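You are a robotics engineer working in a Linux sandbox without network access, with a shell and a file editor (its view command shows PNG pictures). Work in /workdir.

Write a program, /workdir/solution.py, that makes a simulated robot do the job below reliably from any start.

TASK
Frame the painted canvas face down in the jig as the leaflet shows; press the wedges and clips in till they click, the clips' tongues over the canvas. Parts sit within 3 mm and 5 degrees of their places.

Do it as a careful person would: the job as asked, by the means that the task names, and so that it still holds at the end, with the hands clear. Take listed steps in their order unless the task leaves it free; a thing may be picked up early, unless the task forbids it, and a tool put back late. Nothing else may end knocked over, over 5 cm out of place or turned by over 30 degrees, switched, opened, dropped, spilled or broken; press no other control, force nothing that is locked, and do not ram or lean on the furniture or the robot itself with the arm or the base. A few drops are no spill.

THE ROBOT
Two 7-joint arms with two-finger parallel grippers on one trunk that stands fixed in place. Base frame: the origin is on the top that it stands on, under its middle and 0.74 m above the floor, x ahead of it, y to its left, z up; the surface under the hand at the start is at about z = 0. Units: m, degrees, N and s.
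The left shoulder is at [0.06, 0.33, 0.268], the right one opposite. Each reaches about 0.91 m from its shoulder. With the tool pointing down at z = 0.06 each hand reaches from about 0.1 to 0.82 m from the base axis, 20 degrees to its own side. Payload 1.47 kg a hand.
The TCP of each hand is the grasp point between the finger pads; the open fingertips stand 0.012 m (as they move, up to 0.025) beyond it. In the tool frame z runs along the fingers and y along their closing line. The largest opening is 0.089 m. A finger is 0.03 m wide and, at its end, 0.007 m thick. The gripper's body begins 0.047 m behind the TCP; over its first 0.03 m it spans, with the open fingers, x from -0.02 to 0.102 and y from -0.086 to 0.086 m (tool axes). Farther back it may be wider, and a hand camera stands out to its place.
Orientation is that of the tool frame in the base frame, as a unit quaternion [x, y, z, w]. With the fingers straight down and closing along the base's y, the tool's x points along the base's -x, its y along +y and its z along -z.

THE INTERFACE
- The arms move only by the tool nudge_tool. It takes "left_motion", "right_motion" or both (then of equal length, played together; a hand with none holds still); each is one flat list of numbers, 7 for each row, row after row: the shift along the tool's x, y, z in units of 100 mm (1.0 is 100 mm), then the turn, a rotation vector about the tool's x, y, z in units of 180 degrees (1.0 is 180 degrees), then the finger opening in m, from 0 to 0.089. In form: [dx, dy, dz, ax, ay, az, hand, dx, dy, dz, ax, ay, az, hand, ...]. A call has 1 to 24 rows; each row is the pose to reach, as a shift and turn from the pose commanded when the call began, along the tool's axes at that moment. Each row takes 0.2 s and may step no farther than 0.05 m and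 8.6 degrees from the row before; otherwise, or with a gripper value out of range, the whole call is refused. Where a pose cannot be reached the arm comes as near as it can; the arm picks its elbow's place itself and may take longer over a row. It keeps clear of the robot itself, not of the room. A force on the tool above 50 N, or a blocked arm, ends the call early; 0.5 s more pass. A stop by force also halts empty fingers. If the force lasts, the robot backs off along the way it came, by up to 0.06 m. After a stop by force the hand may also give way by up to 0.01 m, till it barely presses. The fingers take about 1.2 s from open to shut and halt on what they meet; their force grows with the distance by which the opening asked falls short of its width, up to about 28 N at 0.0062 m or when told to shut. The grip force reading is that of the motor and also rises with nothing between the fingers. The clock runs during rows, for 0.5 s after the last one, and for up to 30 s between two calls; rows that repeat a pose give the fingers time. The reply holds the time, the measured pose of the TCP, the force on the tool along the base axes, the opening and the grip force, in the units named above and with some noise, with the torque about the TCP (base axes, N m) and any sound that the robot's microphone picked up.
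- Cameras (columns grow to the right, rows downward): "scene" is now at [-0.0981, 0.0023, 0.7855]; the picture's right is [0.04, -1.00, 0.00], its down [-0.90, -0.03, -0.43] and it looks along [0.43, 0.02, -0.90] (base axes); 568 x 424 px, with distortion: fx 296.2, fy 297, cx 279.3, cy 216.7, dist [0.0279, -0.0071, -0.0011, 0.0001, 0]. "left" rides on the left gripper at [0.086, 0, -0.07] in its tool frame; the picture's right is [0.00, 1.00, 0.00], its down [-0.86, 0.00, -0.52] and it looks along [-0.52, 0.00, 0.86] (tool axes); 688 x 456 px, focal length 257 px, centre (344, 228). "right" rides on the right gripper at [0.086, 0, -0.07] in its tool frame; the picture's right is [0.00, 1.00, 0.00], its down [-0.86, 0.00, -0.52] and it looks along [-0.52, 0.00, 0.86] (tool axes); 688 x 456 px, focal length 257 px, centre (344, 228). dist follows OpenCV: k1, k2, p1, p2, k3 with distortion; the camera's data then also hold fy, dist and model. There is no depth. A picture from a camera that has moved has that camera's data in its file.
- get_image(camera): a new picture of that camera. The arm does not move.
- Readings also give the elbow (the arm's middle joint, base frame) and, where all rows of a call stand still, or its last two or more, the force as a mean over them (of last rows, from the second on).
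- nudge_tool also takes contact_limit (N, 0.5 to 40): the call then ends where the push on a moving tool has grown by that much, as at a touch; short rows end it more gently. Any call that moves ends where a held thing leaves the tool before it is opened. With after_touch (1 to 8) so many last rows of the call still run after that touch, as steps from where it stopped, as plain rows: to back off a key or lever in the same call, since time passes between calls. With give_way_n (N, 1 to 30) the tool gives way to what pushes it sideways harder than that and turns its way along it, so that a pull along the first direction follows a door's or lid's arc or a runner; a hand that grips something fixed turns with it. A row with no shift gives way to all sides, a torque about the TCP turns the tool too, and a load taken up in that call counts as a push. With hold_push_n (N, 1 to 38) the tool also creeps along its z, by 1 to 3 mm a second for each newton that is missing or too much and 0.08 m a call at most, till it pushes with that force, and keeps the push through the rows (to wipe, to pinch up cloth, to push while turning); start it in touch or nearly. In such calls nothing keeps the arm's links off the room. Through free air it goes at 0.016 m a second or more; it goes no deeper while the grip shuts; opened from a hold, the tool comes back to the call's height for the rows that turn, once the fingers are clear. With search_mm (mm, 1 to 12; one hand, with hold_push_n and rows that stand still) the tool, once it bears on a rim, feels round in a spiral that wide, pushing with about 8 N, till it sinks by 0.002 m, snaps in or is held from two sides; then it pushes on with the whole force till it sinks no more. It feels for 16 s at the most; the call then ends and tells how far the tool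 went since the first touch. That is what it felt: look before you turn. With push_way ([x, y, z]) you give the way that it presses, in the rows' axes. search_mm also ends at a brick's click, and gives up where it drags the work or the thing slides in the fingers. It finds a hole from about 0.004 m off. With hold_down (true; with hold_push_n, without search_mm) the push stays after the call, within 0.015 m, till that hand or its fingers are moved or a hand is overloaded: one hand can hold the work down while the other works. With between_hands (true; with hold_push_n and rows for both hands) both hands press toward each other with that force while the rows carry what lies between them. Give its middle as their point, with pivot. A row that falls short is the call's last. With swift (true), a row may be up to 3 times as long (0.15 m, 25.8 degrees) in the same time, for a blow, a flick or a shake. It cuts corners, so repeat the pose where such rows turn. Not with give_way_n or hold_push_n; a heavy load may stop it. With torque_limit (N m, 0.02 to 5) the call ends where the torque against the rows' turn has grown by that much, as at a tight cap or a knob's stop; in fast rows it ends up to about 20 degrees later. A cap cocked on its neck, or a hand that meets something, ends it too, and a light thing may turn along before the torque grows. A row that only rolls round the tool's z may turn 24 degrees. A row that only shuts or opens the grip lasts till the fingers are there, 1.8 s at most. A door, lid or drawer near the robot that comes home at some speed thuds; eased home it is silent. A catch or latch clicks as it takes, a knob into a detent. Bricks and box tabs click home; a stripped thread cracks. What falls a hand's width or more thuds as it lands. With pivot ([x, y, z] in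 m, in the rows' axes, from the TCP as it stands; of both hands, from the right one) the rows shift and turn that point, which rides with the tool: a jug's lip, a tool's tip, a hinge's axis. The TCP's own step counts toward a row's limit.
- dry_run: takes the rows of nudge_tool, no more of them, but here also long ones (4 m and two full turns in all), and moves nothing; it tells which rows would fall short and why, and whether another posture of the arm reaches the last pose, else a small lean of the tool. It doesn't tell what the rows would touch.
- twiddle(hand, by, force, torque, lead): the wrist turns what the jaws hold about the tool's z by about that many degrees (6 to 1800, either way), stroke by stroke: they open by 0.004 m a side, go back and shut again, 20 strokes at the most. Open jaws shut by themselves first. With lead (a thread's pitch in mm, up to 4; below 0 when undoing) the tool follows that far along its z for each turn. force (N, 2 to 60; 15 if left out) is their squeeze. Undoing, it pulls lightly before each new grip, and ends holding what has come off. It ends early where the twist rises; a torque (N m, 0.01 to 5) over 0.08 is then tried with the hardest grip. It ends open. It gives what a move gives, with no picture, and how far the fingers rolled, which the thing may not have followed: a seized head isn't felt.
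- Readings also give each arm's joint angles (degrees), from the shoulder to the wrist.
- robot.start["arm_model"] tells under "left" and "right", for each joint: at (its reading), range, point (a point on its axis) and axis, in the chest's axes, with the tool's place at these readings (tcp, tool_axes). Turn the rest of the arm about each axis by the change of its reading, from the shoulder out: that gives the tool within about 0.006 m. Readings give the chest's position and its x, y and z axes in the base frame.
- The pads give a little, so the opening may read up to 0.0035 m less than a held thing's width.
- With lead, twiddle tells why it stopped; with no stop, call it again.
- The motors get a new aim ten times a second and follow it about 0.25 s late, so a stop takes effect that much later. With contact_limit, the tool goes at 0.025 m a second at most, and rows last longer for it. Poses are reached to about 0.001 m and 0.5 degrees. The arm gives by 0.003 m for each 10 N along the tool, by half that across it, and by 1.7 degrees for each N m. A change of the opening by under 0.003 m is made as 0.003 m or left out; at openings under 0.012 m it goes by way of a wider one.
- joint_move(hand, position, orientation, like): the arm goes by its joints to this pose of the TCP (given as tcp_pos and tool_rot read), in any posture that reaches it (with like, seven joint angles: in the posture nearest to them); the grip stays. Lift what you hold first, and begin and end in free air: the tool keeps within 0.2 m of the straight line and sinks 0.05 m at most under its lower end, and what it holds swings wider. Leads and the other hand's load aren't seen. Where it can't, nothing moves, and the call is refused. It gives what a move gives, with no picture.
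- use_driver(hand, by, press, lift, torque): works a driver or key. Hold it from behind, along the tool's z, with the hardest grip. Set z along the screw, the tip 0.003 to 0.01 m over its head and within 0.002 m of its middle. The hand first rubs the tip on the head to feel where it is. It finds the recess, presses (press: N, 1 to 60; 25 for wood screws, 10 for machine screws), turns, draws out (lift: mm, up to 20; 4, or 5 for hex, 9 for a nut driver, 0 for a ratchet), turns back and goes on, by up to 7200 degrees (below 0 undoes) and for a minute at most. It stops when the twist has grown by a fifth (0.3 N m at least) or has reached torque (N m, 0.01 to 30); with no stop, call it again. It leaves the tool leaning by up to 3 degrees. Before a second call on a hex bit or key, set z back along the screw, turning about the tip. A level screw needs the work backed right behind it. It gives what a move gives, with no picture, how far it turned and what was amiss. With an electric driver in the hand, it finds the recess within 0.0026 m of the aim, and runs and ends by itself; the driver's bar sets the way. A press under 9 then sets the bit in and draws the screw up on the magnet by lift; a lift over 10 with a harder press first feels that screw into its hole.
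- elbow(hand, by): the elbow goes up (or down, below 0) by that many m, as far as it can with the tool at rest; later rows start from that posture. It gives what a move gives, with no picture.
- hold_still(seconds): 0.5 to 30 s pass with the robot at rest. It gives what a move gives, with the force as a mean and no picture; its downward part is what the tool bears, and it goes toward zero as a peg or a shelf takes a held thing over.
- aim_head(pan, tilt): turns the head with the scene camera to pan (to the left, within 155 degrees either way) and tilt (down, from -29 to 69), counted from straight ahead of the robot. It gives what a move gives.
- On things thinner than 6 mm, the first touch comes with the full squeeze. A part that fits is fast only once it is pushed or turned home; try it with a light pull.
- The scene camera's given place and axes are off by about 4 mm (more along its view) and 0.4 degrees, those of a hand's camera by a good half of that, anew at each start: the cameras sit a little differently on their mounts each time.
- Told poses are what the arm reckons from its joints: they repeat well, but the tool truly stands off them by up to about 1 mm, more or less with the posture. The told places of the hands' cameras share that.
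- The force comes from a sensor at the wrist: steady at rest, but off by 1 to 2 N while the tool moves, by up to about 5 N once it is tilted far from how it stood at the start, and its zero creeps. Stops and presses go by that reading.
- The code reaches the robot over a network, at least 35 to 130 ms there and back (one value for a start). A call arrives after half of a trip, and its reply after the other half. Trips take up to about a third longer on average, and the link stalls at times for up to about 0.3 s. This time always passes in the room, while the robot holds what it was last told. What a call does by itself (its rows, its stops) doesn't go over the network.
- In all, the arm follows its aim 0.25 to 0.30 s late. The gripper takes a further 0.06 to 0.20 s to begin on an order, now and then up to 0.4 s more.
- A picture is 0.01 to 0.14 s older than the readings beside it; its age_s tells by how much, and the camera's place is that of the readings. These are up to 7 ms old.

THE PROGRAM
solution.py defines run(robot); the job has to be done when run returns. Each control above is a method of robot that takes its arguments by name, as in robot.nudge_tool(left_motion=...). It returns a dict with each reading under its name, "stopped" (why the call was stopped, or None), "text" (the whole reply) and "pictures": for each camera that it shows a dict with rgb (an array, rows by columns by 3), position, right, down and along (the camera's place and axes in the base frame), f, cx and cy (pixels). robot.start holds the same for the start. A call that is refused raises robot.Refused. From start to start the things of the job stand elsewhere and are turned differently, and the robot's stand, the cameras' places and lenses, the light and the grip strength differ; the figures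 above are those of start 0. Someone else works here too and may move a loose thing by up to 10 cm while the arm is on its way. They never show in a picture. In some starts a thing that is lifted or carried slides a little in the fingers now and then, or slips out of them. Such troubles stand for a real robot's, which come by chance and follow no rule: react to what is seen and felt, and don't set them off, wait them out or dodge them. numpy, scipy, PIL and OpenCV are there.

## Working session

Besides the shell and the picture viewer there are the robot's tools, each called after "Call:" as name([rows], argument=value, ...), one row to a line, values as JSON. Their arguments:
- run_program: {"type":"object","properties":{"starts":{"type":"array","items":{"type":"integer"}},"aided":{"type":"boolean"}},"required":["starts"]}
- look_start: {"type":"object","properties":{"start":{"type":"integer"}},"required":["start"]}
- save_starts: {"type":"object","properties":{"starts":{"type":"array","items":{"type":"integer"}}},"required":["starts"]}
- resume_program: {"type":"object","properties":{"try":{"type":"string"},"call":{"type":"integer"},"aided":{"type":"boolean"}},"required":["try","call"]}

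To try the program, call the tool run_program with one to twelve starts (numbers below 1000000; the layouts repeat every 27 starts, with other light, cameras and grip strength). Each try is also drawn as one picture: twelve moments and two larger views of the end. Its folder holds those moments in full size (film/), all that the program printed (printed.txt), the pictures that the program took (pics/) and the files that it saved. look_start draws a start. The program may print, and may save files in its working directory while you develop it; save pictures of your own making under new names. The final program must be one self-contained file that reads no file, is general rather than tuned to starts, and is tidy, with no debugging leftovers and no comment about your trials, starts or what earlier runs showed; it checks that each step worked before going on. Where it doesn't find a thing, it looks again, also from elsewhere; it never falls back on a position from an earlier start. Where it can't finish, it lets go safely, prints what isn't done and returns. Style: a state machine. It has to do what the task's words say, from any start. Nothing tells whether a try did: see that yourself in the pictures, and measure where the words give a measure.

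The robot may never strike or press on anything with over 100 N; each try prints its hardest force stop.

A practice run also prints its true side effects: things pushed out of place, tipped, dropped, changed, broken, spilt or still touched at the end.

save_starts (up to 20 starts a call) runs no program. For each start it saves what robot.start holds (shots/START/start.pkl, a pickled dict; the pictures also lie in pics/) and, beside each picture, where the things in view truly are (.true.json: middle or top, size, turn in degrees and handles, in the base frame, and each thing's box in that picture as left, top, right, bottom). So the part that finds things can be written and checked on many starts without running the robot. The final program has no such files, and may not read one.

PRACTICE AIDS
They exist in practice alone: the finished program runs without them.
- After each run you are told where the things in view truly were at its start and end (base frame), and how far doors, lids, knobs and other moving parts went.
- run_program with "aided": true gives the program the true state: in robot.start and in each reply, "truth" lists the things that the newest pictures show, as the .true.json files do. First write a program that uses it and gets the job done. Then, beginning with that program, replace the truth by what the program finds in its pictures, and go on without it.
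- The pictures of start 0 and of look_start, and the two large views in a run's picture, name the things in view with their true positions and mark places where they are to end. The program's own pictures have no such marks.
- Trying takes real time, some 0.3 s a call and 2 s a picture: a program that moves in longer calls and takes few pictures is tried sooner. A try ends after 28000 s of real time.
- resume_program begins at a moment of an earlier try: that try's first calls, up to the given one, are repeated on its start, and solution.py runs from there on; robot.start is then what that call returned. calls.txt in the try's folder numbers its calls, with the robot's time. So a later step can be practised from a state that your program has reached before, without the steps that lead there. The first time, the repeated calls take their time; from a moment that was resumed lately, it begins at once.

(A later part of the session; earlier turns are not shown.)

```bash
cd /workdir; cat src/e_scene.py
```

```text
# ------------------------------------------------------------------ what stands on the bench

COUNTS = {'leaflet': 1, 'jig': 1, 'canvas': 1, 'block': 1, 'moulding': 4, 'clip': 4, 'wedge': 4}
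COLOURS = {'leaflet': 'white', 'jig': 'dark', 'canvas': 'white', 'block': 'wood', 'moulding': 'wood',
           'clip': 'lighter', 'wedge': 'darker', 'pad': 'dark'}
SMALL = ('clip', 'wedge')
# The directions, in a part's own frame, that can point up when it lies still.
RESTS = {'clip': [Y, -Y, -Z, X, unit(np.array([-15.5, 0, 27]))], 'wedge': [Z, -Z, Y, X]}
GOOD_MATCH = 0.45
MAP_STEP = 5.0
TOLERANCE = {'moulding': 2.8, 'wedge': 2.8, 'canvas': 3.2, 'clip': 2.2}     # how far a corner may seem off its place
IN_HAND, FIXED = ('hand', 0), ('bench', 0)


def rectangle(x0, x1, y0, y1):
    return [(x0, y0), (x1, y0), (x1, y1), (x0, y1)]


def square(half):
    return rectangle(-half, half, -half, half)


# Large things as seen from above: a height, the headings to try, and patches that have
# (1) or lack (-1) the thing's colour, painted in this order.
PLANS = {
    'leaflet': (0, range(-40, 41, 3), [(rectangle(-30, 20, -240, 240), -1), (rectangle(0, 20, -211, 211), 1)]),
    'jig': (PLATE_TOP, range(0, 90, 3), [(square(150), -1), (square(124), 1)]),
    'canvas': (21, range(0, 90, 5), [(square(100), -1), (square(76), 1), (square(51), -1), (square(42), 0)]),
    'moulding': (BACK_TOP, range(0, 180, 4), [(rectangle(-118, 118, -33, 33), -1), (rectangle(-95, 95, -17, 17), 1)]),
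}


@dataclass(eq=False)
class Thing:
    kind: str
    pose: np.ndarray
    score: float = 0.0
    seen_from: float = np.inf       # the distance of the look that gave its pose
    seat: tuple = None              # where it has been put: see Scene.seat_pose, IN_HAND and FIXED
    clicked: bool = False
    failures: int = 0
    perched: bool = False           # whether it lies on something else than the mat, perhaps aslant

    @property
    def shape(self):
        return SHAPES[self.kind]

    @property
    def middle(self):
        return apply(self.pose, self.shape.middle)

    @property
    def loose(self):
        return self.seat is None or self.seat[0] == 'block'

    @property
    def framed(self):
        return self.seat is not None and self.seat[0] == self.kind

    @property
    def merit(self):
        """Its score, less for a toppled wedge, which the shadow of an upright one can resemble."""
        return self.score - 0.15 * (self.kind == 'wedge' and self.pose[2, 2] < 0.9)

    def distance(self, points):
        return self.shape.coarse.moved(self.pose).distance(points).min()


def resting(kind, up, height=0.0):
    """The pose of a part that lies at this height with that direction up, its middle over the origin."""
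    shape, pose = SHAPES[kind], align(up, Z)
    middle = apply(pose, shape.middle)
    return shift(-middle[0], -middle[1], height - apply(pose, shape.corners)[:, 2].min()) @ pose


def skin_in_view(kind, pose, view, screens):
    """The pixels of a thing's surface that a picture shows, which of them face up, and their share."""
    shape = SHAPES[kind]
    every = max(1, len(shape.skin) // 500)
    points, normals = apply(pose, shape.skin[::every]), shape.skin_normals[::every] @ pose[:3, :3].T
    facing = (unit(view.eye - points) * normals).sum(axis=1) > 0.2
    facing[facing] = ~shape.solids.moved(pose).hide(points[facing], view.eye)
    points, normals = points[facing], normals[facing]
    shown = view.shows(points, screens)
    return view.project(points[shown])[0], normals[shown, 2] > 0.45, shown.sum() / max(len(shown), 1)


def mat_around(kind, pose, view, screens):
    """How much of the bench just around a thing's foot looks like the mat."""
    corners = apply(pose, SHAPES[kind].corners)
    outline = cv2.convexHull(corners[corners[:, 2] < 45, :2].astype(np.float32))[:, 0].astype(float)
    sides = np.roll(outline, -1, axis=0) - outline
    outward = unit(sides)[:, ::-1] * (1, -1) * (24 if kind == 'canvas' else 9)
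    points = np.concatenate([start + out + np.arange(0, 1, 8 / max(np.linalg.norm(side), 8))[:, None] * side
                             for start, out, side in zip(outline, outward, sides)])
    points = np.c_[points, np.full(len(points), 0.5)]
    points = points[view.shows(points, [SHAPES[kind].coarse.moved(pose), *screens])]
    return (view.at(view.mat, view.project(points)[0]).sum() + 1) / (len(points) + 1)


def match_score(kind, pose, view, screens):
    """How well edges bear a thing out, from 0 to 1, how well its colour does, and how much is in view."""
    pixels, on_top, share = skin_in_view(kind, pose, view, screens)
    if not on_top.any():
        return 0.0, 0.0, 0.0
    solid = 1 - view.at(view.colours['mat'], pixels).mean()
    coloured = min(1.0, view.at(view.colours[COLOURS[kind]], pixels[on_top]).mean() / 0.6)
    return edge_support(SHAPES[kind], pose, view, screens) * solid, coloured, share


def template_poses(kind, view, unknown, count):
    """The likeliest poses of a large thing, from a map of the picture as if seen from above."""
    height, headings, patches = PLANS[kind]
    cells = np.arange(-560, 561, MAP_STEP)
    origin = view.ground(view.centre, height)
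    points = origin + np.stack([*np.meshgrid(cells, cells), np.zeros((len(cells),) * 2)], axis=-1)
    pixels, depth = view.project(points)
    evidence = (2 * view.colours[COLOURS[kind]] - 1) * unknown - (view.free & ~unknown) * 0.5
    chart = sample_image(evidence.astype(np.float32), pixels) * (depth > 20)
    half = int(max(np.linalg.norm(patch, axis=1).max() for patch, _ in patches) / MAP_STEP) + 1
    answers = []
    for heading in headings:
        stencil = np.zeros((2 * half + 1,) * 2, np.float32)
        for patch, value in patches:
            corners = np.array(patch) @ turn(Z, heading)[:2, :2].T / MAP_STEP + half
            cv2.fillPoly(stencil, [np.rint(16 * corners).astype(np.int32)], value, shift=4)
        stencil /= np.where(stencil > 0, (stencil > 0).sum(), 2 * (stencil < 0).sum())
        answers.append(cv2.filter2D(chart, -1, stencil, borderType=cv2.BORDER_CONSTANT))
    answers, poses = np.array(answers), []
    for _ in range(count):
        index, row, column = np.unravel_index(answers.argmax(), answers.shape)
        if answers[index, row, column] < 0.55:
            break
        poses.append(shift(*points[row, column, :2], PAD_TOP * (kind == 'canvas')) @ turn(Z, headings[index]))
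        similar = np.abs((np.array(headings) - headings[index] + 45) % 90 - 45) < 25
        answers[similar, max(row - 6, 0):row + 7, max(column - 6, 0):column + 7] = -1
    return poses


def edge_answers(view, pixels, known):
    """For eight directions, how much each of these pixels looks like a new edge across that direction."""
    slopes = np.array([sample_image(slope, pixels) for slope in view.slopes])
    normals = circle(1.0, sides=16)[:8]
    sizes = np.linalg.norm(np.tensordot(normals, slopes, 1), axis=3)
    answers = ramp(sizes, 2, 6) * (sizes / (sizes.max(axis=0) + 1e-6)) ** 4
    answers = np.where(view.at(known, pixels), 0.4, answers).astype(np.float32)
    return np.array([cv2.GaussianBlur(cv2.dilate(answer, np.ones((2, 2), np.uint8)), (3, 3), 0) for answer in answers])


def blobs(view, marked):
    """The middle pixel, mask and area of each patch of marked pixels that may be a small part."""
    marked = cv2.morphologyEx(marked.astype(np.uint8), cv2.MORPH_OPEN, np.ones((3, 3), np.uint8))
    _, labels, stats, centres = cv2.connectedComponentsWithStats(marked)
    for label in range(1, len(centres)):
        spot = view.ground(centres[label], 8)
        area = stats[label, cv2.CC_STAT_AREA] * (view.project(spot)[1] / view.focal) ** 2
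        if 70 < area < 2500 and np.linalg.norm(spot - view.eye) < 600:
            yield centres[label], labels == label, area


def small_poses(kind, view, evidence, pixel, height, count=4):
    """The likeliest poses of a small part near a pixel, by its outline and its edges."""
    shape, spot = SHAPES[kind], view.ground(pixel, height + 8)
    half = int(1.3 * view.focal * shape.radius / view.project(spot)[1]) + 4
    scale = min(1.0, 30 / half)
    size, reach = round(half * scale), round(0.6 * half * scale)
    cells = np.arange(-size - reach, size + reach + 1) / scale
    pixels = pixel + np.stack(np.meshgrid(cells, cells), axis=-1)
    patch = sample_image(evidence, pixels)
    windows = sliding_window_view(edge_answers(view, pixels, evidence == 0), (2 * reach + 1,) * 2, axis=(1, 2))
    trials = []
    for up, heading in itertools.product(RESTS[kind], range(0, 360, 12)):
        pose = shift(*spot[:2]) @ turn(Z, heading) @ resting(kind, up, height)
        stencil = np.zeros((2 * size + 1,) * 2, np.uint8)
        for corners in shape.corner_sets:
            outline = (view.project(apply(pose, corners))[0] - pixel) * scale + size
            cv2.fillConvexPoly(stencil, cv2.convexHull(np.rint(16 * outline).astype(np.int32)), 1, shift=4)
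        weights = 2.0 * stencil - cv2.dilate(stencil, np.ones((5, 5), np.uint8))
        answer = cv2.matchTemplate(patch, weights.astype(np.float32), cv2.TM_CCORR) / np.abs(weights).sum()
        chosen, outline = shape.edges_seen(apply(inverse(pose), view.eye), 3)
        ends = [view.project(apply(pose, shape.points[chosen] + k * shape.tangents[chosen]))[0] for k in (0, 1)]
        along = ends[1] - ends[0]
        directions = (np.arctan2(along[:, 0], -along[:, 1]) % np.pi * 8 / np.pi).astype(int) % 8
        column, row = np.rint((ends[0] - pixel) * scale + size).astype(int).clip(0, 2 * size).T
        weights = np.linalg.norm(along, axis=1) * np.where(outline, 1.0, 0.3)
        answer = answer + 2 * np.tensordot(weights / weights.sum(), windows[directions, row, column], 1)
        _, value, _, corner = cv2.minMaxLoc(answer)
        moved = view.ground(pixel + cells[np.array(corner) + size], height + 8) - spot
        trials.append((value, shift(*moved) @ pose))
    poses = []
    for value, pose in sorted(trials, key=lambda trial: -trial[0])[:40]:
        if len(poses) < count and value > 1.0 and all(
                apart(nearest_likeness(kind, pose, other), other)[1] > 25 for other in poses):
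            poses.append(pose)
    return poses


class Scene:
    """The things found so far, kept up to date with every picture."""

    def __init__(self, arms):
        self.arms, self.things, self.lost = arms, [], []
        self.snags = []         # the seats that a part would not go into
        self.posts = [prism(circle(66, *arm.base[:2]), 0, 340) for arm in arms]
        self.posts += [box((arm.base[0] - 115, arm.base[0]), arm.base[1] + (-30, 30) * np.ones(2), (0, 70))
                       for arm in arms]
        self.posts.append(prism(circle(52), 0, 800, circle(60, -50)))
        # The robot keeps its fingers well away from the feet of its arms.
        self.fixed = Solids.around(self.posts + [prism(circle(80, *arm.base[:2]), 0, 95) for arm in arms])
        self.cells = box(np.arange(-60, 760, 20), np.arange(-900, 901, 20), (0,))
        self.on_mat = np.zeros(len(self.cells), bool)

    def of_kind(self, kind):
        return [thing for thing in self.things if thing.kind == kind]

    def one(self, kind):
        return max(self.of_kind(kind), key=lambda thing: thing.score, default=None)

    def missing(self):
        """The kinds of which too few have been found for certain."""
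        sure = [thing.kind for thing in self.things if thing.kind not in SMALL or thing.seat or thing.merit > GOOD_MATCH]
        return [kind for kind, count in COUNTS.items() if sure.count(kind) < count]

    def seated(self, seat):
        return next((thing for thing in self.things if thing.seat == seat), None)

    def seat_pose(self, seat):
        """Where a part belongs. Seats are (kind, number), and ('block', hole) holds a clip for a while."""
        kind, number = seat
        if kind == 'block':
            return self.one('block').pose @ shift(BLOCK_HOLES[number], 0, BLOCK_TOP)
        if kind == 'moulding':
            return self.one('jig').pose @ QUARTERS[number] @ shift(0, -FRAME_HALF - 0.1, PLATE_TOP)
        sides = [self.seated(('moulding', k)).pose for k in range(4)]
        if kind == 'clip':
            return sides[number] @ shift(0, HOLE_INSET, BACK_TOP) @ turn(Z, 90)
        if kind == 'wedge':
            inset = POCKET_ALONG / 2 ** 0.5
            return mean_pose([sides[number] @ shift(FRAME_HALF - inset, inset, POCKET_FLOOR) @ turn(Z, 45),
                              sides[(number + 1) % 4] @ shift(inset - FRAME_HALF, inset, POCKET_FLOOR) @ turn(Z, -45)])
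        return mean_pose([side @ shift(0, FRAME_HALF, LIP_TOP) @ quarter.T for side, quarter in zip(sides, QUARTERS)])

    def open_seats(self, thing):
        """The (pose, seat, cost) of every way to put a part into a seat that nothing else is in."""
        kind, loose = thing.kind, [other for other in self.things if other.loose and other is not thing]
        seats = [(kind, number) for number in range(COUNTS[kind]) if not self.seated((kind, number))]
        return [(pose, seat, 4.0 * self.snags.count(seat))
                for seat in seats for pose in likenesses(kind, self.seat_pose(seat))
                if all(other.distance(apply(shift(z=lift) @ pose, thing.shape.skin)) > -2.5
                       for other in loose for lift in (0, 8, 16))]

    def stations(self, thing, pose, moves_left):
        """The (pose, seat, cost) of places where a part can be put down to be gripped anew."""
        kind, places = thing.kind, []
        if kind == 'clip' and self.one('block') and pose[2, 2] < 0.95:
            for hole in range(len(BLOCK_HOLES)):
                seat = self.seat_pose(('block', hole))
                if all(other is thing or other.kind == 'block' or other.distance(seat[None, :3, 3] + 6 * Z) > 32
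                       for other in self.things):
                    places += [(seat @ turn(Z, heading), ('block', hole), 0.0) for heading in range(0, 360, 30)]
        ups = [up for up in RESTS.get(kind, [Z])[:4] if moves_left > 1 or up[2] > 0.95]
        return places + self.mat_places(thing, ups)

    def mat_places(self, thing, ups):
        """The (pose, seat, cost) of ways to lay a part on bare mat with one of these directions up."""
        return [(shift(*spot) @ turn(Z, heading) @ resting(thing.kind, up), None, 2 + 0.3 * rank)
                for rank, spot in enumerate(self.free_spots(thing, thing.shape.radius + 30) if ups else [])
                for up in ups for heading in range(0, 360, 45)]

    def free_spots(self, thing, radius):
        """A few spots of bare mat, well apart and within easy reach, the handiest for both arms first."""
        bare = self.on_mat & (self.solids([thing]).distance(self.cells + 2 * Z) > 0)
        grid = bare.reshape(len(np.unique(self.cells[:, 0])), -1).astype(np.uint8)
        room = 20 * cv2.distanceTransform(np.pad(grid, 1), cv2.DIST_L2, 5)[1:-1, 1:-1].ravel() - 10
        strains = [np.maximum(np.abs(np.linalg.norm(self.cells - arm.base, axis=1) - 450) - 160, 0) for arm in self.arms]
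        costs = np.sum(strains, axis=0) + np.linalg.norm(self.cells - self.one('jig').middle, axis=1) / 5
        costs[(room < radius) | (self.solids([thing]).distance(self.cells + 2 * Z) < 0.7 * radius)] = np.inf
        spots = []
        while len(spots) < 5 and np.isfinite(costs.min()):
            spots.append(self.cells[costs.argmin()])
            costs[np.linalg.norm(self.cells - spots[-1], axis=1) < 120] = np.inf
        return spots

    def sweep(self, kind):
        """Spots from which to see the loose parts of a kind again and then the whole mat, row by row."""
        mat = self.cells[self.on_mat]
        grid = [np.array([x, y, 0.0]) for k, y in enumerate(range(-720, 721, 240)) for x in (130, 330, 530)[::(-1) ** k]]
        return ([thing.middle * (1, 1, 0) for thing in self.of_kind(kind) if thing.loose]
                + [spot for spot in grid if not len(mat) or np.linalg.norm(mat - spot, axis=1).min() < 90])

    @staticmethod
    def carries(thing, tool):
        """Whether the hand works on top of this thing, so that it may come very close to it."""
        return thing.kind == 'block' and thing.distance(apply(tool, [(0, 0, 25)])) < 18 and tool[2, 3] > BLOCK_TOP + 12

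    def solids(self, without=()):
        return Solids.joined([self.fixed] + [thing.shape.coarse.moved(thing.pose)
                                             for thing in self.things if thing not in without])

    def screens(self, *without):
        """What may hide a thing from the camera: everything else."""
        return [self.solids(without)]

    def obstacles(self, without=()):
        """What the arms must avoid; till the leaflet is found, it may stand anywhere."""
        unseen = [] if self.one('leaflet') else [Solids.around([box((-100, 900), (-1200, 1200), (0, 262))])]
        return Solids.joined([self.solids(without)] + unseen)

    def find_landmarks(self, view):
        """Look for the jig and the leaflet with a camera whose true place is not known yet."""
        for kind in ('leaflet', 'jig'):
            if not self.one(kind):
                self._find_large(kind, view, FLOATING)

    def locate(self, view):
        """Correct the arm's told position against the jig and the frame, then the mouldings in it."""
        framed, moved = [thing for thing in self.of_kind('moulding') if thing.framed], np.zeros(6)
        for reach in (6, 4, 3, 2):
            found = [match_edges(view, thing.shape, thing.pose, reach, self.screens(thing))
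                     for thing in framed + [self.one('jig')]]
            step = edge_step(found, [edges.jacobian(np.eye(4)) for edges in found],
                             spread_of((0.5, 0.5, 0.1), (0, 0, 0)), moved, reach)
            moved += step
            view.arm.revise(step[:3])
        for thing in framed:
            self.refit(thing, view, SETTLED)

    def refit(self, thing, view, spread):
        thing.pose = fit_pose(thing.shape, thing.pose, [view], spread, (6, 4, 3, 2, 2), self.screens(thing))

    def sits(self, thing, view):
        """Whether a part is in its seat, for all that a picture shows."""
        screens, corners = self.screens(thing), thing.shape.corners
        pose = fit_pose(thing.shape, thing.pose, [view], screens=screens)
        seat = nearest_likeness(thing.kind, self.seat_pose(thing.seat), pose)
        score, _, share = match_score(thing.kind, pose, view, screens)
        off = np.linalg.norm((apply(pose, corners) - apply(seat, corners))[:, :2], axis=1).max()
        print('sits', thing.kind, d6(seat, pose), round(off, 1), round(score, 2), round(share, 2))
        return share < 0.25 or score > 0.3 and off <= TOLERANCE[thing.kind]

    def lose(self, thing):
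        if thing in self.things:
            self.things.remove(thing)
            self.lost.append(thing)

    def observe(self, view, wanted=None, sought=None):
        """Update the loose things that a picture shows, drop those that have gone and add new ones.

        The wanted thing stays only if the picture bears it out. A missing part of the sought kind
        is also looked for on top of other things.
        """
        doubted = [thing for thing in self.things if thing.loose and self._in_doubt(thing, view)]
        self.things = [thing for thing in self.things if thing not in doubted]
        known = len(self.things)
        for kind in PLANS:
            if any(COLOURS[other] == 'wood' if kind == 'moulding' else other == kind for other in self.missing()):
                self._find_large(kind, view)
        while self._find_small(view):
            pass
        found = self.things[known:]
        for thing in doubted:
            self._settle(thing, view, found, thing is wanted)
        if sought in self.missing():
            (self._find_perched if sought in SMALL else self._find_large)(sought, view, TUMBLED)
        shown = view.shows(self.cells, self.screens()) & (np.linalg.norm(self.cells - view.eye, axis=1) < 650)
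        self.on_mat[shown] = view.at(view.mat, view.project(self.cells[shown])[0]) > 0.5

    def _in_doubt(self, thing, view):
        """Whether a thing is sought anew: as it is not where it was, or is small and now seen from nearer."""
        distance = np.linalg.norm(thing.middle - view.eye)
        share = skin_in_view(thing.kind, thing.pose, view, self.screens(thing))[2]
        if distance > 600 or share < 0.4:
            return False
        if thing.kind in SMALL and not thing.seat and share > 0.7 and distance / share < 0.8 * thing.seen_from:
            return True
        return self._track(thing, view, self.screens(thing)) < GOOD_MATCH

    def _track(self, thing, view, screens):
        """Fit a thing near its known pose and give the score; a good fit from near enough is kept."""
        distance = np.linalg.norm(thing.middle - view.eye)
        wide = int(np.clip(1200 / distance, 3, 9))
        pose = fit_pose(thing.shape, thing.pose, [view], TUMBLED if thing.perched else LYING, (wide, wide, 3, 2, 2), screens)
        score, _, share = match_score(thing.kind, pose, view, screens)
        if score >= GOOD_MATCH and (distance < 1.2 * share * thing.seen_from or apart(pose, thing.pose)[0] > distance / 80):
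            thing.pose, thing.score, thing.seen_from = pose, score, distance / share
        return score

    def _settle(self, thing, view, found, strict):
        """Decide whether a doubted thing is one of those just found, is as it was, or has gone."""
        rivals = [new for new in found if new.distance(thing.middle[None]) < 4 or new.kind == thing.kind
                  and (np.linalg.norm(new.middle - thing.middle) < thing.shape.radius or COUNTS[new.kind] == 1)]
        rival = min(rivals, key=lambda new: np.linalg.norm(new.middle - thing.middle), default=None)
        screens = self.screens(rival)
        pixels = skin_in_view(thing.kind, thing.pose, view, screens)[0]
        score = self._track(thing, view, screens)
        if rival:
            found.remove(rival)
            better = rival.merit > thing.merit - thing.score + score or score < GOOD_MATCH - 0.1
            if better and rival.kind != thing.kind:
                return self.lost.append(thing)
            if better:
                vars(thing).update(vars(rival), failures=thing.failures)
            self.things.remove(rival)
        elif score < GOOD_MATCH and thing.kind != 'leaflet' and (
                strict or thing.kind in SMALL and score < 0.25 and np.linalg.norm(thing.middle - view.eye) < 320
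                or view.at(view.colours['mat'], pixels).sum() >= 0.4 * len(pixels)):
            return self.lost.append(thing)
        return self.things.append(thing)

    def _unknown(self, view, grow, kinds=SHAPES):
        """The pixels that no known thing of these kinds accounts for."""
        unknown = view.free & ~view.silhouette(self.posts, np.eye(4))
        for thing in self.things:
            if thing.kind in kinds:
                unknown &= ~view.silhouette(thing.shape.corner_sets, thing.pose, grow)
        return unknown

    def _best(self, trials, view, reaches, spread):
        """Fit each (kind, pose) and keep the best as a new thing, if the picture bears it out."""
        screens, found = self.screens(), []
        for kind, pose in trials:
            shape = SHAPES[kind]
            pose = fit_pose(shape, pose, [view], spread, reaches, screens)
            score, coloured, share = match_score(kind, pose, view, screens)
            if (score * coloured > GOOD_MATCH and share > (0.3 if kind == 'leaflet' else 0.55)
                    and mat_around(kind, pose, view, screens) > (0.6 if kind in SMALL else 0.45)
                    and (kind not in SMALL or screens[0].distance(apply(pose, shape.points[::5])).min() > -2.5)):
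                found.append(Thing(kind, pose, score * coloured, perched=spread is TUMBLED))
                found[-1].seen_from = np.linalg.norm(found[-1].middle - view.eye) / share
        best = max(found, key=lambda thing: thing.merit, default=None)
        if best:
            self.things.append(best)
        return best

    def _lift(self, points):
        """How far these points have to rise to be clear of all things."""
        lifts = np.arange(0, 50, 1.0)
        sunk = self.solids().distance(points + lifts[:, None, None] * Z).min(axis=1) < -0.5
        return lifts[sunk].max() + 1 if sunk.any() else 0.0

    def _find_large(self, kind, view, spread=LYING):
        alike = [other for other in SHAPES if COLOURS[other] == COLOURS[kind]] + ['canvas', 'leaflet']
        unknown = self._unknown(view, 1, alike)
        for pose in template_poses(kind, view, unknown, 2 * COUNTS[kind] + 3):
            pixels = skin_in_view(kind, pose, view, ())[0]
            if len(pixels) and view.at(unknown, pixels).mean() > 0.6:
                trials = [(kind, pose)]
                if kind == 'moulding':
                    trials = [('block', pose)] + [(kind, pose @ half @ shift(along, -17))
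                                                  for half in QUARTERS[::2] for along in (-8, 8)]
                if spread is TUMBLED:
                    ray = (view.eye - pose[:3, 3]) / view.eye[2]
                    trials = [(kind, shift(*share * ray * self._lift(apply(pose, SHAPES[kind].skin[::9]))) @ pose)
                              for kind, pose in trials for share in (0, 0.5, 1)]
                reaches = (12, 10, 8, 5, 4, 3, 2) if kind == 'leaflet' or spread is TUMBLED else (6, 5, 4, 3, 2)
                found = self._best(trials, view, reaches, spread)
                if found and kind == 'canvas' and not self.of_kind('pad'):
                    self.things.append(Thing('pad', shift(z=-PAD_TOP) @ found.pose, seat=FIXED))
                if found:
                    unknown = self._unknown(view, 1, alike)

    def _find_small(self, view):
        """Try each blob on the mat that no known thing accounts for; tells whether one may hold a further part."""
        evidence, more = ((1 - 2 * view.mat) * self._unknown(view, 2)).astype(np.float32), False
        for pixel, blob, area in blobs(view, evidence > 0):
            kinds = [kind for kind, least in (('clip', 0.08), ('wedge', 0.7))
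                     if view.colours[COLOURS[kind]][blob].mean() > least]
            trials = [(kind, pose) for kind in kinds for pose in small_poses(kind, view, evidence, pixel, 0.0)]
            found = self._best(trials, view, (3, 3, 2, 2), LYING)
            if found:
                left = blob & ~view.silhouette(found.shape.corner_sets, found.pose, 2)
                more |= 70 < area * left.sum() / blob.sum() < 0.8 * area
        return more

    def _find_perched(self, kind, view, spread):
        """Look for a small part on top of other things, where a picture has edges that they don't have."""
        unknown = self._unknown(view, 2, ('leaflet', *SMALL)).astype(np.uint8)
        for thing in self.things:
            points = apply(thing.pose, thing.shape.points[thing.shape.edges_seen(apply(inverse(thing.pose), view.eye))[0]])
            for pixel in view.project(points[view.shows(points, self.screens(thing))])[0]:
                cv2.circle(unknown, np.rint(pixel).astype(int), 4, 0, -1)
        evidence = ((1 - 2 * view.plain) * unknown).astype(np.float32)
        marks = cv2.morphologyEx((evidence > 0).astype(np.uint8), cv2.MORPH_OPEN, np.ones((4, 4), np.uint8))
        for pixel, _, _ in blobs(view, cv2.morphologyEx(marks, cv2.MORPH_CLOSE, np.ones((11, 11), np.uint8))):
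            if kind in self.missing():
                spot = view.ground(pixel, 8 + self._lift(view.ground(pixel, 25)[None] * (1, 1, 0)))
                heights = {self._lift((spot * (1, 1, 0) + offset)[None]) for offset in box((-8, 0, 8), (-8, 0, 8), (0.6,))}
                trials = [(kind, pose) for height in heights for pose in small_poses(kind, view, evidence, pixel, height)]
                self._best(trials, view, (4, 3, 3, 2, 2), spread)
```

```bash
cd /workdir; cat src/g_job.py src/h_run.py
```

```text
# ------------------------------------------------------------------ the job

STEPS = ('moulding', 'wedge', 'canvas', 'clip')
SURVEY_HEIGHT = 420.0
TOUCH, CLICK_PUSHES = 3.0, (24.0, 32.0, 38.0)                                # N
SEAT_PUSH = {'moulding': 6.0, 'wedge': 8.0, 'canvas': 3.0, 'clip': 8.0}     # N
# How far above its seat a part is when it stands on the seat's rim, and when it has surely gone in.
ON_RIM = {'moulding': STOP_TOP - PLATE_TOP, 'wedge': SEAT_RIM['wedge'], 'canvas': SEAT_RIM['canvas'], 'clip': PIN_LENGTH}
GONE_IN = {'moulding': 2.0, 'wedge': 6.2, 'canvas': 2.5, 'clip': 4.6}
# Where a part is tried around the place at which its seat was seen, along and across the camera's view.
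TRIES = [(0, 0), (0, 0), (1.2, 0), (-1.2, 0), (0, 1.2), (0, -1.2), (2.4, 0), (-2.4, 0),
         (1.4, 1.4), (-1.4, -1.4), (-1.4, 1.4), (1.4, -1.4)]
# The same for a wedge, along and across the mitre: a pocket whose halves are offset leaves little room.
WEDGE_TRIES = [(0, 0), (0, 0), (0.6, 0), (-0.6, 0), (1.2, 0), (-1.2, 0), (0.3, 1.3), (-0.3, -1.3),
               (0.3, -1.3), (-0.3, 1.3), (1.9, 0), (-1.9, 0)]
MOST_TROUBLES, MOST_SWEEPS, MOST_PLANS = 60, 3, 400


class Job:
    """The state machine: each state is a method that returns the next one."""

    def __init__(self, robot):
        self.arms = [Arm(robot, name) for name in ('right', 'left')]
        self.scene = Scene(self.arms)
        self.planner = Planner(self.scene)
        self.views = []         # the pictures taken before the cameras were calibrated
        self.move = None        # the pick and place under way
        self.origin = None      # the pose and the seat from which its part was taken
        self.held = None        # the pose of the part in the tool frame, while it is held
        self.site = None        # the arm's name and the tool pose that it is working toward
        self.leads = []         # lost parts, each once for every look that is still due at its last place
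        self.spots = []         # the places of the bench that are still to be searched
        self.looked = []        # the places that were searched, each with the direction it was seen from
        self.tries = self.clicks = self.troubles = self.sweeps = self.plans = 0

    def run(self, state):
        while state:
            try:
                state = state()
            except Trouble as trouble:
                print('Trouble:', trouble)
                self.troubles += 1
                state = self.recover if self.troubles <= MOST_TROUBLES else self.give_up

    # -------------------------------------------------------------- motions that the states share

    def go(self, arm, joints, pose=None):
        """Take an arm to a posture by a clear path, once the other arm is out of the way."""
        for other in self.arms:
            if other is not arm and np.abs(other.joints - other.home).max() > 0.3:
                self.travel(other, other.home)
        self.travel(arm, joints, pose)

    def travel(self, arm, joints, pose=None):
        loaded = self.held is not None and arm is self.move.arm
        outline = self.planner.outline(arm, (self.move.thing.shape, self.held) if loaded else None)
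        route = self.planner.path(arm, joints, outline, [self.move.thing] if loaded else [], loaded)
        poses = list(arm.forward(route)[0])
        for posture, goal in zip(route, poses if pose is None else poses[:-1] + [pose]):
            reply = arm.swing(posture, goal)
            self.check_hold()
            if reply['stopped'] or arm.fell_short:
                raise Trouble(f'the {arm.name} arm did not get through: {reply["stopped"] or "it fell short"}')

    def go_above(self, arms, tools, width, without=(), hover=HOVER):
        """Go above the handiest and most upright of some tool poses; gives the arm and that pose."""
        sites = [(self.planner.site(arm, tool, width, without, hover), arm, tool) for arm in arms for tool in tools]
        sites = [(site[0] + np.abs(site[1] - arm.joints).max() + 15 * np.linalg.norm(tool[:2, 2]), site[1], arm, tool)
                 for site, arm, tool in sites if site]
        if not sites:
            raise Trouble('no arm gets there')
        _, joints, arm, tool = min(sites, key=lambda site: site[0])
        self.site = (arm.name, tool)
        arm.grip(width)
        self.go(arm, joints, shift(z=hover) @ tool)
        return arm, tool

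    def look_at(self, arms, spot, distances, avoid=()):
        """A picture of a spot by the first of these arms that can take one, or None."""
        for arm in arms * 2:
            viewpoint = self.planner.viewpoint(arm, spot, distances, avoid)
            if viewpoint:
                with contextlib.suppress(Trouble):
                    self.go(arm, *viewpoint)
                    return arm.look()
                self.planner.banned.append((arm.name, viewpoint[1]))
        return None

    def arms_near(self, spot):
        return sorted(self.arms, key=lambda arm: np.linalg.norm(arm.pose[:3, 3] - spot))

    def check_hold(self):
        if self.held is not None:
            arm, thing, pinch = self.move.arm, self.move.thing, self.move.grip.pinch
            thing.pose = arm.pose @ self.held
            if not -4 - pinch.give < arm.width - pinch.width < 4 or 'left the tool' in (arm.reply['stopped'] or ''):
                self.held = self.site = None
                raise Trouble(f'the {thing.kind} is not in the fingers')

    def lower(self, arm, tool, force=TOUCH, step=1.0):
        """Go to a pose but stop at a touch; gives how far above that pose the tool ends."""
        arm.glide(tool, step=step, contact_limit=force)
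        self.check_hold()
        if arm.fell_short:
            raise Trouble(f'the {arm.name} arm fell short')
        return arm.pose[2, 3] - tool[2, 3]

    def rise(self, arm, height):
        arm.glide(shift(z=height) @ arm.aim)
        self.check_hold()

    # -------------------------------------------------------------- getting to know the bench

    def survey(self):
        """Look over the whole bench from above with each hand, till the jig and the leaflet are found."""
        for arm in self.arms:
            if arm.pose[2, 3] < 330:
                self.rise(arm, 335 - arm.pose[2, 3])
            arm.grip(0)
        for x, arm in itertools.product((330, 230, 420), self.arms):
            for y in (-60, 190, 440):
                camera = shift(x, arm.side * y, SURVEY_HEIGHT) @ turn(Z, -90 * arm.side) @ make_pose(np.c_[Y, X, -Z], 0)
                tool = camera @ inverse(arm.mount)
                for joints in arm.postures(tool)[:1]:
                    with contextlib.suppress(Trouble):
                        self.go(arm, joints, tool)
                        self.views.append(arm.look())
                        self.scene.find_landmarks(self.views[-1])
            if arm is self.arms[-1] and self.scene.one('jig') and self.scene.one('leaflet'):
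                return self.calibrate
        return self.give_up

    def calibrate(self):
        """Measure each arm's height on the jig's plate and its camera's place against the jig."""
        jig, leaflet = self.scene.one('jig'), self.scene.one('leaflet')
        jig.pose, jig.seat = shift(z=-jig.pose[2, 3]) @ jig.pose, FIXED
        for arm in self.arms[::-1]:
            self.touch_plate(arm, jig)
            directions = []
            for distance, offset in ((250, 70 * Y), (180, -60 * X), (230, -70 * Y), (170, 30 * X)):
                view = self.look_at([arm], jig.middle + offset, (distance,), directions)
                if view:
                    self.views.append(view)
                    directions.append(unit(view.eye - jig.middle - offset))
            pose = calibrate(arm, jig.pose, [view for view in self.views if view.arm is arm])
            if arm is self.arms[-1]:
                jig.pose = pose
            arm.revise(pose[:3, 3] - jig.pose[:3, 3])
            arm.slack = 4
        leaflet.pose[2, 3], leaflet.seen_from = 0, np.inf
        self.scene.things = [jig, leaflet]
        for view in self.views:
            view.mask_hand()
            self.scene.observe(view)
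        self.views = []
        return self.choose

    def touch_plate(self, arm, jig):
        spot = shift(*jig.middle[:2], PLATE_TOP + tip_reach(0))
        tools = [spot @ turn(Z, heading) @ shift(along, 0, 1) @ DOWNWARD for heading in range(0, 360, 45) for along in (0, 40)]
        tool = self.go_above([arm], tools, 0, (), 20.0)[1]
        self.lower(arm, shift(z=4) @ tool, step=4.0)
        self.lower(arm, shift(z=-5) @ tool, 2.5)
        height = arm.pose[2, 3] - spot[2, 3]
        if arm.reply['stopped'] and abs(height) < 3:
            arm.revise(height * Z)
        self.rise(arm, 40)

    def search(self):
        """Look at one more spot: first where parts were lost, then all over the bench."""
        if self.leads:
            lost = self.leads.pop(0)
            spot, sought = lost.middle * (1, 1, 0), lost.kind if lost.seat else None
        else:
            if not self.spots:
                self.sweeps += 1
                if self.sweeps > MOST_SWEEPS:
                    return self.give_up
                self.planner.banned, self.planner.set_aside = [], []
                self.spots = self.scene.sweep(self.step())
            spot, sought = self.spots.pop(0), self.step() if self.sweeps > 1 else None
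        avoid = [direction for place, direction in self.looked[-40:] if np.linalg.norm(place - spot) < 80]
        view = self.look_at(self.arms_near(spot), spot, (230, 300, 180), avoid)
        if view:
            self.looked.append((spot, unit(view.eye - spot)))
            self.scene.observe(view, sought=sought)
        return self.choose

    # -------------------------------------------------------------- one pick and place

    def choose(self):
        """Plan the next move of the first step that is not done."""
        self.move = self.site = None
        self.plans += 1
        if self.plans > MOST_PLANS:
            return self.give_up
        if self.views or not self.scene.one('jig'):
            return self.survey
        self.planner.forget()
        self.leads = [thing for thing in self.scene.lost * 3 + self.leads if thing.kind in self.scene.missing()]
        self.scene.lost = []
        if self.unpressed():
            return self.press
        if not self.step():
            return self.inspect
        if not self.leads:
            self.move = self.planner.next_move(self.step())
        return self.approach if self.move else self.search

    def step(self):
        """The kind of part whose turn it is."""
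        return next((kind for kind in STEPS if self.undone(kind)), None)

    def undone(self, kind):
        """How many parts of a kind are not yet in their seats, or not yet pressed home."""
        return COUNTS[kind] - sum(thing.framed and (thing.clicked or kind not in SMALL) for thing in self.scene.of_kind(kind))

    def unpressed(self):
        return next((thing for thing in self.scene.things if thing.kind in SMALL and thing.framed and not thing.clicked), None)

    def approach(self):
        """Go above the part with open fingers and look at it closely."""
        move = self.move
        arm, thing, planned = move.arm, move.thing, move.thing.pose
        self.site = (arm.name, planned @ move.grip.pose)
        arm.grip(move.grip.width + ELBOW_ROOM)
        self.go(arm, move.pick, shift(z=HOVER) @ planned @ move.grip.pose)
        self.scene.observe(arm.look(), wanted=thing)
        self.planner.forget()
        thing.pose = nearest_likeness(thing.kind, thing.pose, planned)
        distance, angle = apart(thing.pose, planned)
        if (thing in self.scene.things and distance < 10 and angle < 15
                and self.planner.site(arm, thing.pose @ move.grip.pose, move.grip.width, [thing])):
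            return self.grasp
        self.planner.banned.append(self.site)
        return self.choose

    def grasp(self):
        """Come down around the part and shut the fingers, which square it up between them."""
        move = self.move
        arm, thing, tool = move.arm, move.thing, move.thing.pose @ move.grip.pose
        arm.glide(shift(z=HOVER - 15) @ tool)
        if self.lower(arm, tool, step=3.0) > 2.5:
            raise Trouble(f'the fingers met something above the {thing.kind}')
        if arm.reply['stopped']:
            self.rise(arm, 1.0)
        if thing.kind not in SMALL and has_shifted(thing.shape, thing.pose, arm.look()):
            raise Trouble(f'the {thing.kind} has been moved')
        arm.grip(0, rest=5 if move.grip.pinch.give else 1)
        off = untwist(inverse(arm.pose) @ tool) * (1, 0, 1, 0, 1, 0)
        self.held, self.origin = twist(off) @ inverse(move.grip.pose), (thing.pose, thing.seat)
        thing.seat, self.clicks = IN_HAND, arm.clicks
        self.check_hold()
        return self.carry

    def carry(self):
        move, self.tries = self.move, 0
        self.site = (move.arm.name, shift(z=move.grip.short) @ move.target @ move.grip.pose)
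        self.rise(move.arm, 30)
        self.go(move.arm, move.place, shift(z=HOVER) @ self.site[1])
        return self.sight

    def sight(self):
        """Look at the part in the fingers and at the place where it is to go."""
        move = self.move
        arm, thing = move.arm, move.thing
        view = arm.look()
        before, support = self.held, 1.0
        if thing.kind == 'canvas':
            slid, support = fit_held(thing.shape.squeezed(self.held, arm.width / move.grip.width), np.eye(4), view)
            self.held = slid @ self.held
        elif not move.grip.pinch.rough:
            self.held, support = fit_held(thing.shape, self.held, view)
        print('held', thing.kind, d6(before, self.held), round(support, 2), 'err', arm.error)
        if support < 0.3:
            self.held = before
            if self.origin:
                raise Trouble(f'the {thing.kind} is not held as it should be')
        thing.pose = view.tool @ self.held
        if move.seat and move.seat[0] != 'block':
            self.scene.locate(view)
            move.target = nearest_likeness(thing.kind, self.scene.seat_pose(move.seat), move.target)
        else:
            self.scene.observe(view)
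            if move.seat:
                if not self.scene.one('block'):
                    raise Trouble('the block has gone')
                self.scene.refit(self.scene.one('block'), view, spread_of((3, 3, 0), (0, 0, 2)))
                move.target = make_pose(move.target[:3, :3], self.scene.seat_pose(move.seat)[:3, 3])
        if not move.seat:
            return self.set_down
        return self.feel if thing.kind in SMALL else self.insert

    def feel(self):
        """Touch the rim of the seat with the part, to learn how far it stands out of the fingers."""
        move = self.move
        arm, thing = move.arm, move.thing
        tool = shift(*7 * arm.pose[:2, 1], ON_RIM[thing.kind]) @ move.target @ inverse(self.held)
        arm.glide(shift(z=12) @ tool)
        early = self.lower(arm, shift(z=-6) @ tool, 2.0) - 6
        print('feel', round(early, 1), arm.force)
        if not arm.reply['stopped'] or early > 10:
            raise Trouble(f'the rim of the seat for the {thing.kind} is not where it was seen')
        ray = unit(thing.middle - (arm.pose @ arm.mount)[:3, 3])
        self.held = inverse(arm.pose) @ shift(*ray[:2] * early / max(-ray[2], 0.5), -early) @ arm.pose @ self.held
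        self.rise(arm, 6)
        return self.insert

    def insert(self):
        """Lower the part into its seat; where it stays on the rim, lift it and try close by."""
        move = self.move
        arm, kind = move.arm, move.thing.kind
        tool = move.target @ inverse(self.held)
        tries, axis = (WEDGE_TRIES, move.target[:3, 0]) if kind == 'wedge' else (TRIES, tool[:3, 1])
        along, across = tries[self.tries]
        tool = shift(*along * np.cross(axis, Z) + across * axis) @ tool
        if kind == 'moulding':
            outward = shift(*-4 * move.target[:3, 1])
            arm.swing(arm.joints, shift(z=28) @ outward @ tool)
            self.lower(arm, shift(z=ON_RIM[kind] + 1.4) @ outward @ tool, step=3.0)
            self.lower(arm, shift(z=ON_RIM[kind] + 1.4) @ tool, 10)
        else:
            arm.swing(arm.joints, shift(z=ON_RIM[kind] + 7) @ tool)
        gap = self.lower(arm, shift(z=move.grip.short - 1) @ tool, SEAT_PUSH[kind]) + move.grip.short - 1
        print('gap', kind, move.seat, self.tries, round(gap, 1), round(move.grip.short, 1), arm.force)
        if gap < GONE_IN[kind]:
            return self.square if kind == 'wedge' else self.release
        self.rise(arm, ON_RIM[kind] + 20 - gap)
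        self.tries += 1
        if self.tries == len(TRIES) or gap > ON_RIM[kind] + 4 and self.tries > 1:
            self.scene.snags.append(move.seat)
            raise Trouble(f'the {kind} does not go into its seat')
        return self.sight if self.tries % 4 == 1 else self.insert

    def square(self):
        """Draw the corner into the jig's stops by its wedge, which lines up the pockets of the other corners."""
        move, scene = self.move, self.scene
        for number in (move.seat[1], (move.seat[1] + 1) % 4):
            scene.seated(('moulding', number)).pose = scene.seat_pose(('moulding', number))
        move.target = nearest_likeness('wedge', scene.seat_pose(move.seat), move.target)
        outward = unit((move.target[:3, 3] - scene.one('jig').middle) * (1, 1, 0))
        way = (move.target[:3, 3] + 0.8 * outward - move.thing.pose[:3, 3]) * (1, 1, 0)
        self.lower(move.arm, shift(*way) @ move.arm.aim, 4.0, 0.5)
        print('square', way, move.arm.force, move.arm.reply['stopped'])
        return self.release

    def set_down(self):
        """Put the part down on the mat."""
        move = self.move
        tool = move.target @ inverse(self.held)
        move.arm.glide(shift(z=25) @ tool)
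        self.lower(move.arm, shift(z=-3) @ tool, step=2.0)
        return self.release

    def release(self):
        move = self.move
        arm, thing = move.arm, move.thing
        self.held, thing.pose, thing.seat, thing.seen_from = None, move.target, move.seat, np.inf
        if thing.framed:
            self.spots, self.sweeps, thing.failures = [], 0, 0
        thing.clicked, thing.perched = thing.framed and arm.clicks > self.clicks, thing.perched and not self.origin
        arm.grip(move.grip.width + ELBOW_ROOM)
        self.rise(arm, HOVER)
        return self.check

    def check(self):
        """See whether the part has stayed where it was put; a wedge is felt when it is pressed."""
        thing = self.move.thing
        if thing.loose:
            self.scene.observe(self.move.arm.look())
            print('put', thing in self.scene.things, d6(self.move.target, thing.pose), round(thing.score, 2))
        elif thing.kind != 'wedge':
            view = self.move.arm.look()
            self.scene.locate(view)
            if not self.scene.sits(thing, view) and not thing.clicked:
                thing.seat, thing.perched = None, True
                self.scene.observe(view)
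                raise Trouble(f'the {thing.kind} does not sit in its place')
        return self.choose

    def press(self):
        """Press a wedge or a clip home with the shut fingertips, till it clicks."""
        thing = self.unpressed()
        top = thing.pose @ shift(z=WEDGE_HEIGHT if thing.kind == 'wedge' else CLIP_TOP)
        tools = [top @ shift(z=1) @ turn(Z, heading) @ turn(Y, lean) @ DOWNWARD
                 @ shift(np.sign(lean) * (FINGER_HALF - 0.5), 0, -tip_reach(0))
                 for lean in LEANS for heading in range(0, 360, 30)]
        arm, tool = self.go_above(self.arms, tools, 0, [thing], 15.0)
        clicks = arm.clicks
        gap = self.lower(arm, shift(z=-4) @ tool, 2.0) - 3
        print('touch', round(gap, 1))
        if not arm.reply['stopped']:
            self.scene.lose(thing)
            raise Trouble(f'the {thing.kind} is not in its seat')
        if gap > GONE_IN[thing.kind] + 0.5 or thing.failures > 4:
            thing.pose, thing.seat, thing.perched, thing.failures = shift(z=gap) @ thing.pose, None, True, 0
            raise Trouble(f'the {thing.kind} does not go home')
        for force in CLICK_PUSHES:
            if arm.clicks == clicks:
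                arm.glide(arm.aim, rest=8, hold_push_n=force, push_way=(-arm.aim[2, :3]).tolist())
                print(force, round(arm.pose[2, 3] - tool[2, 3] + 1, 1), arm.force, arm.clicks - clicks)
        thing.clicked = arm.clicks > clicks or arm.pose[2, 3] < tool[2, 3] - 0.5
        self.rise(arm, HOVER + 12)
        if not thing.clicked:
            thing.failures += 2
            raise Trouble(f'the {thing.kind} did not click')
        return self.choose

    def inspect(self):
        """Look the finished frame over from several sides, till every part has been seen in its place."""
        unseen, directions = [thing for thing in self.scene.things if thing.framed], []
        middle = self.scene.one('jig').middle
        for _ in range(4):
            view = self.look_at(self.arms_near(middle), middle, (220, 260), directions) if unseen else None
            if view:
                directions.append(unit(view.eye - middle))
                self.scene.locate(view)
                unseen = [thing for thing in unseen if not self.scene.sits(thing, view)]
        for thing in unseen:
            print(f'Not sure that {thing.kind} {thing.seat[1] + 1} sits in its place.')
        return self.leave

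    # -------------------------------------------------------------- when things go wrong, and the end

    def recover(self):
        """Get the hands clear; a part in the fingers is put back, and one that fell is sought."""
        move = self.move
        if self.site:
            self.planner.banned.append(self.site)
        self.site = None
        if move:
            move.thing.failures += 1
        if self.held is not None and self.origin:
            (move.target, move.seat), move.place, self.origin = self.origin, move.pick, None
            return self.carry
        if move and move.thing.seat == IN_HAND:
            self.move = self.held = None
            self.scene.lose(move.thing)
            self.let_go(move.arm, move.grip.width + ELBOW_ROOM)
        for arm in self.arms:
            if arm.pose[2, 3] < 100:
                self.rise(arm, 110 - arm.pose[2, 3])
        if move:
            self.scene.observe(move.arm.look())
        return self.choose

    def let_go(self, arm, opening):
        """Set whatever is between the fingers down where it is, and open them."""
        if arm.asked == 0 and arm.width > 2:
            self.lower(arm, shift(z=tip_reach(arm.width) - arm.pose[2, 3]) @ arm.aim, step=3.0)
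        arm.grip(max(opening, arm.width + ELBOW_ROOM))

    def give_up(self):
        """Let go safely and tell what is not done."""
        print('Not done:', ', '.join(f'{self.undone(kind)} of {COUNTS[kind]} {kind}' for kind in STEPS if self.undone(kind)))
        self.held = None
        for arm in self.arms:
            with contextlib.suppress(Trouble):
                self.let_go(arm, 0)
                self.rise(arm, max(150 - arm.pose[2, 3], 0))
        return self.leave

    def leave(self):
        """Take both hands away from the work."""
        for arm in self.arms:
            with contextlib.suppress(Trouble):
                self.travel(arm, arm.home)
        return None


def run(robot):
    job = Job(robot)
    job.run(job.survey)
```

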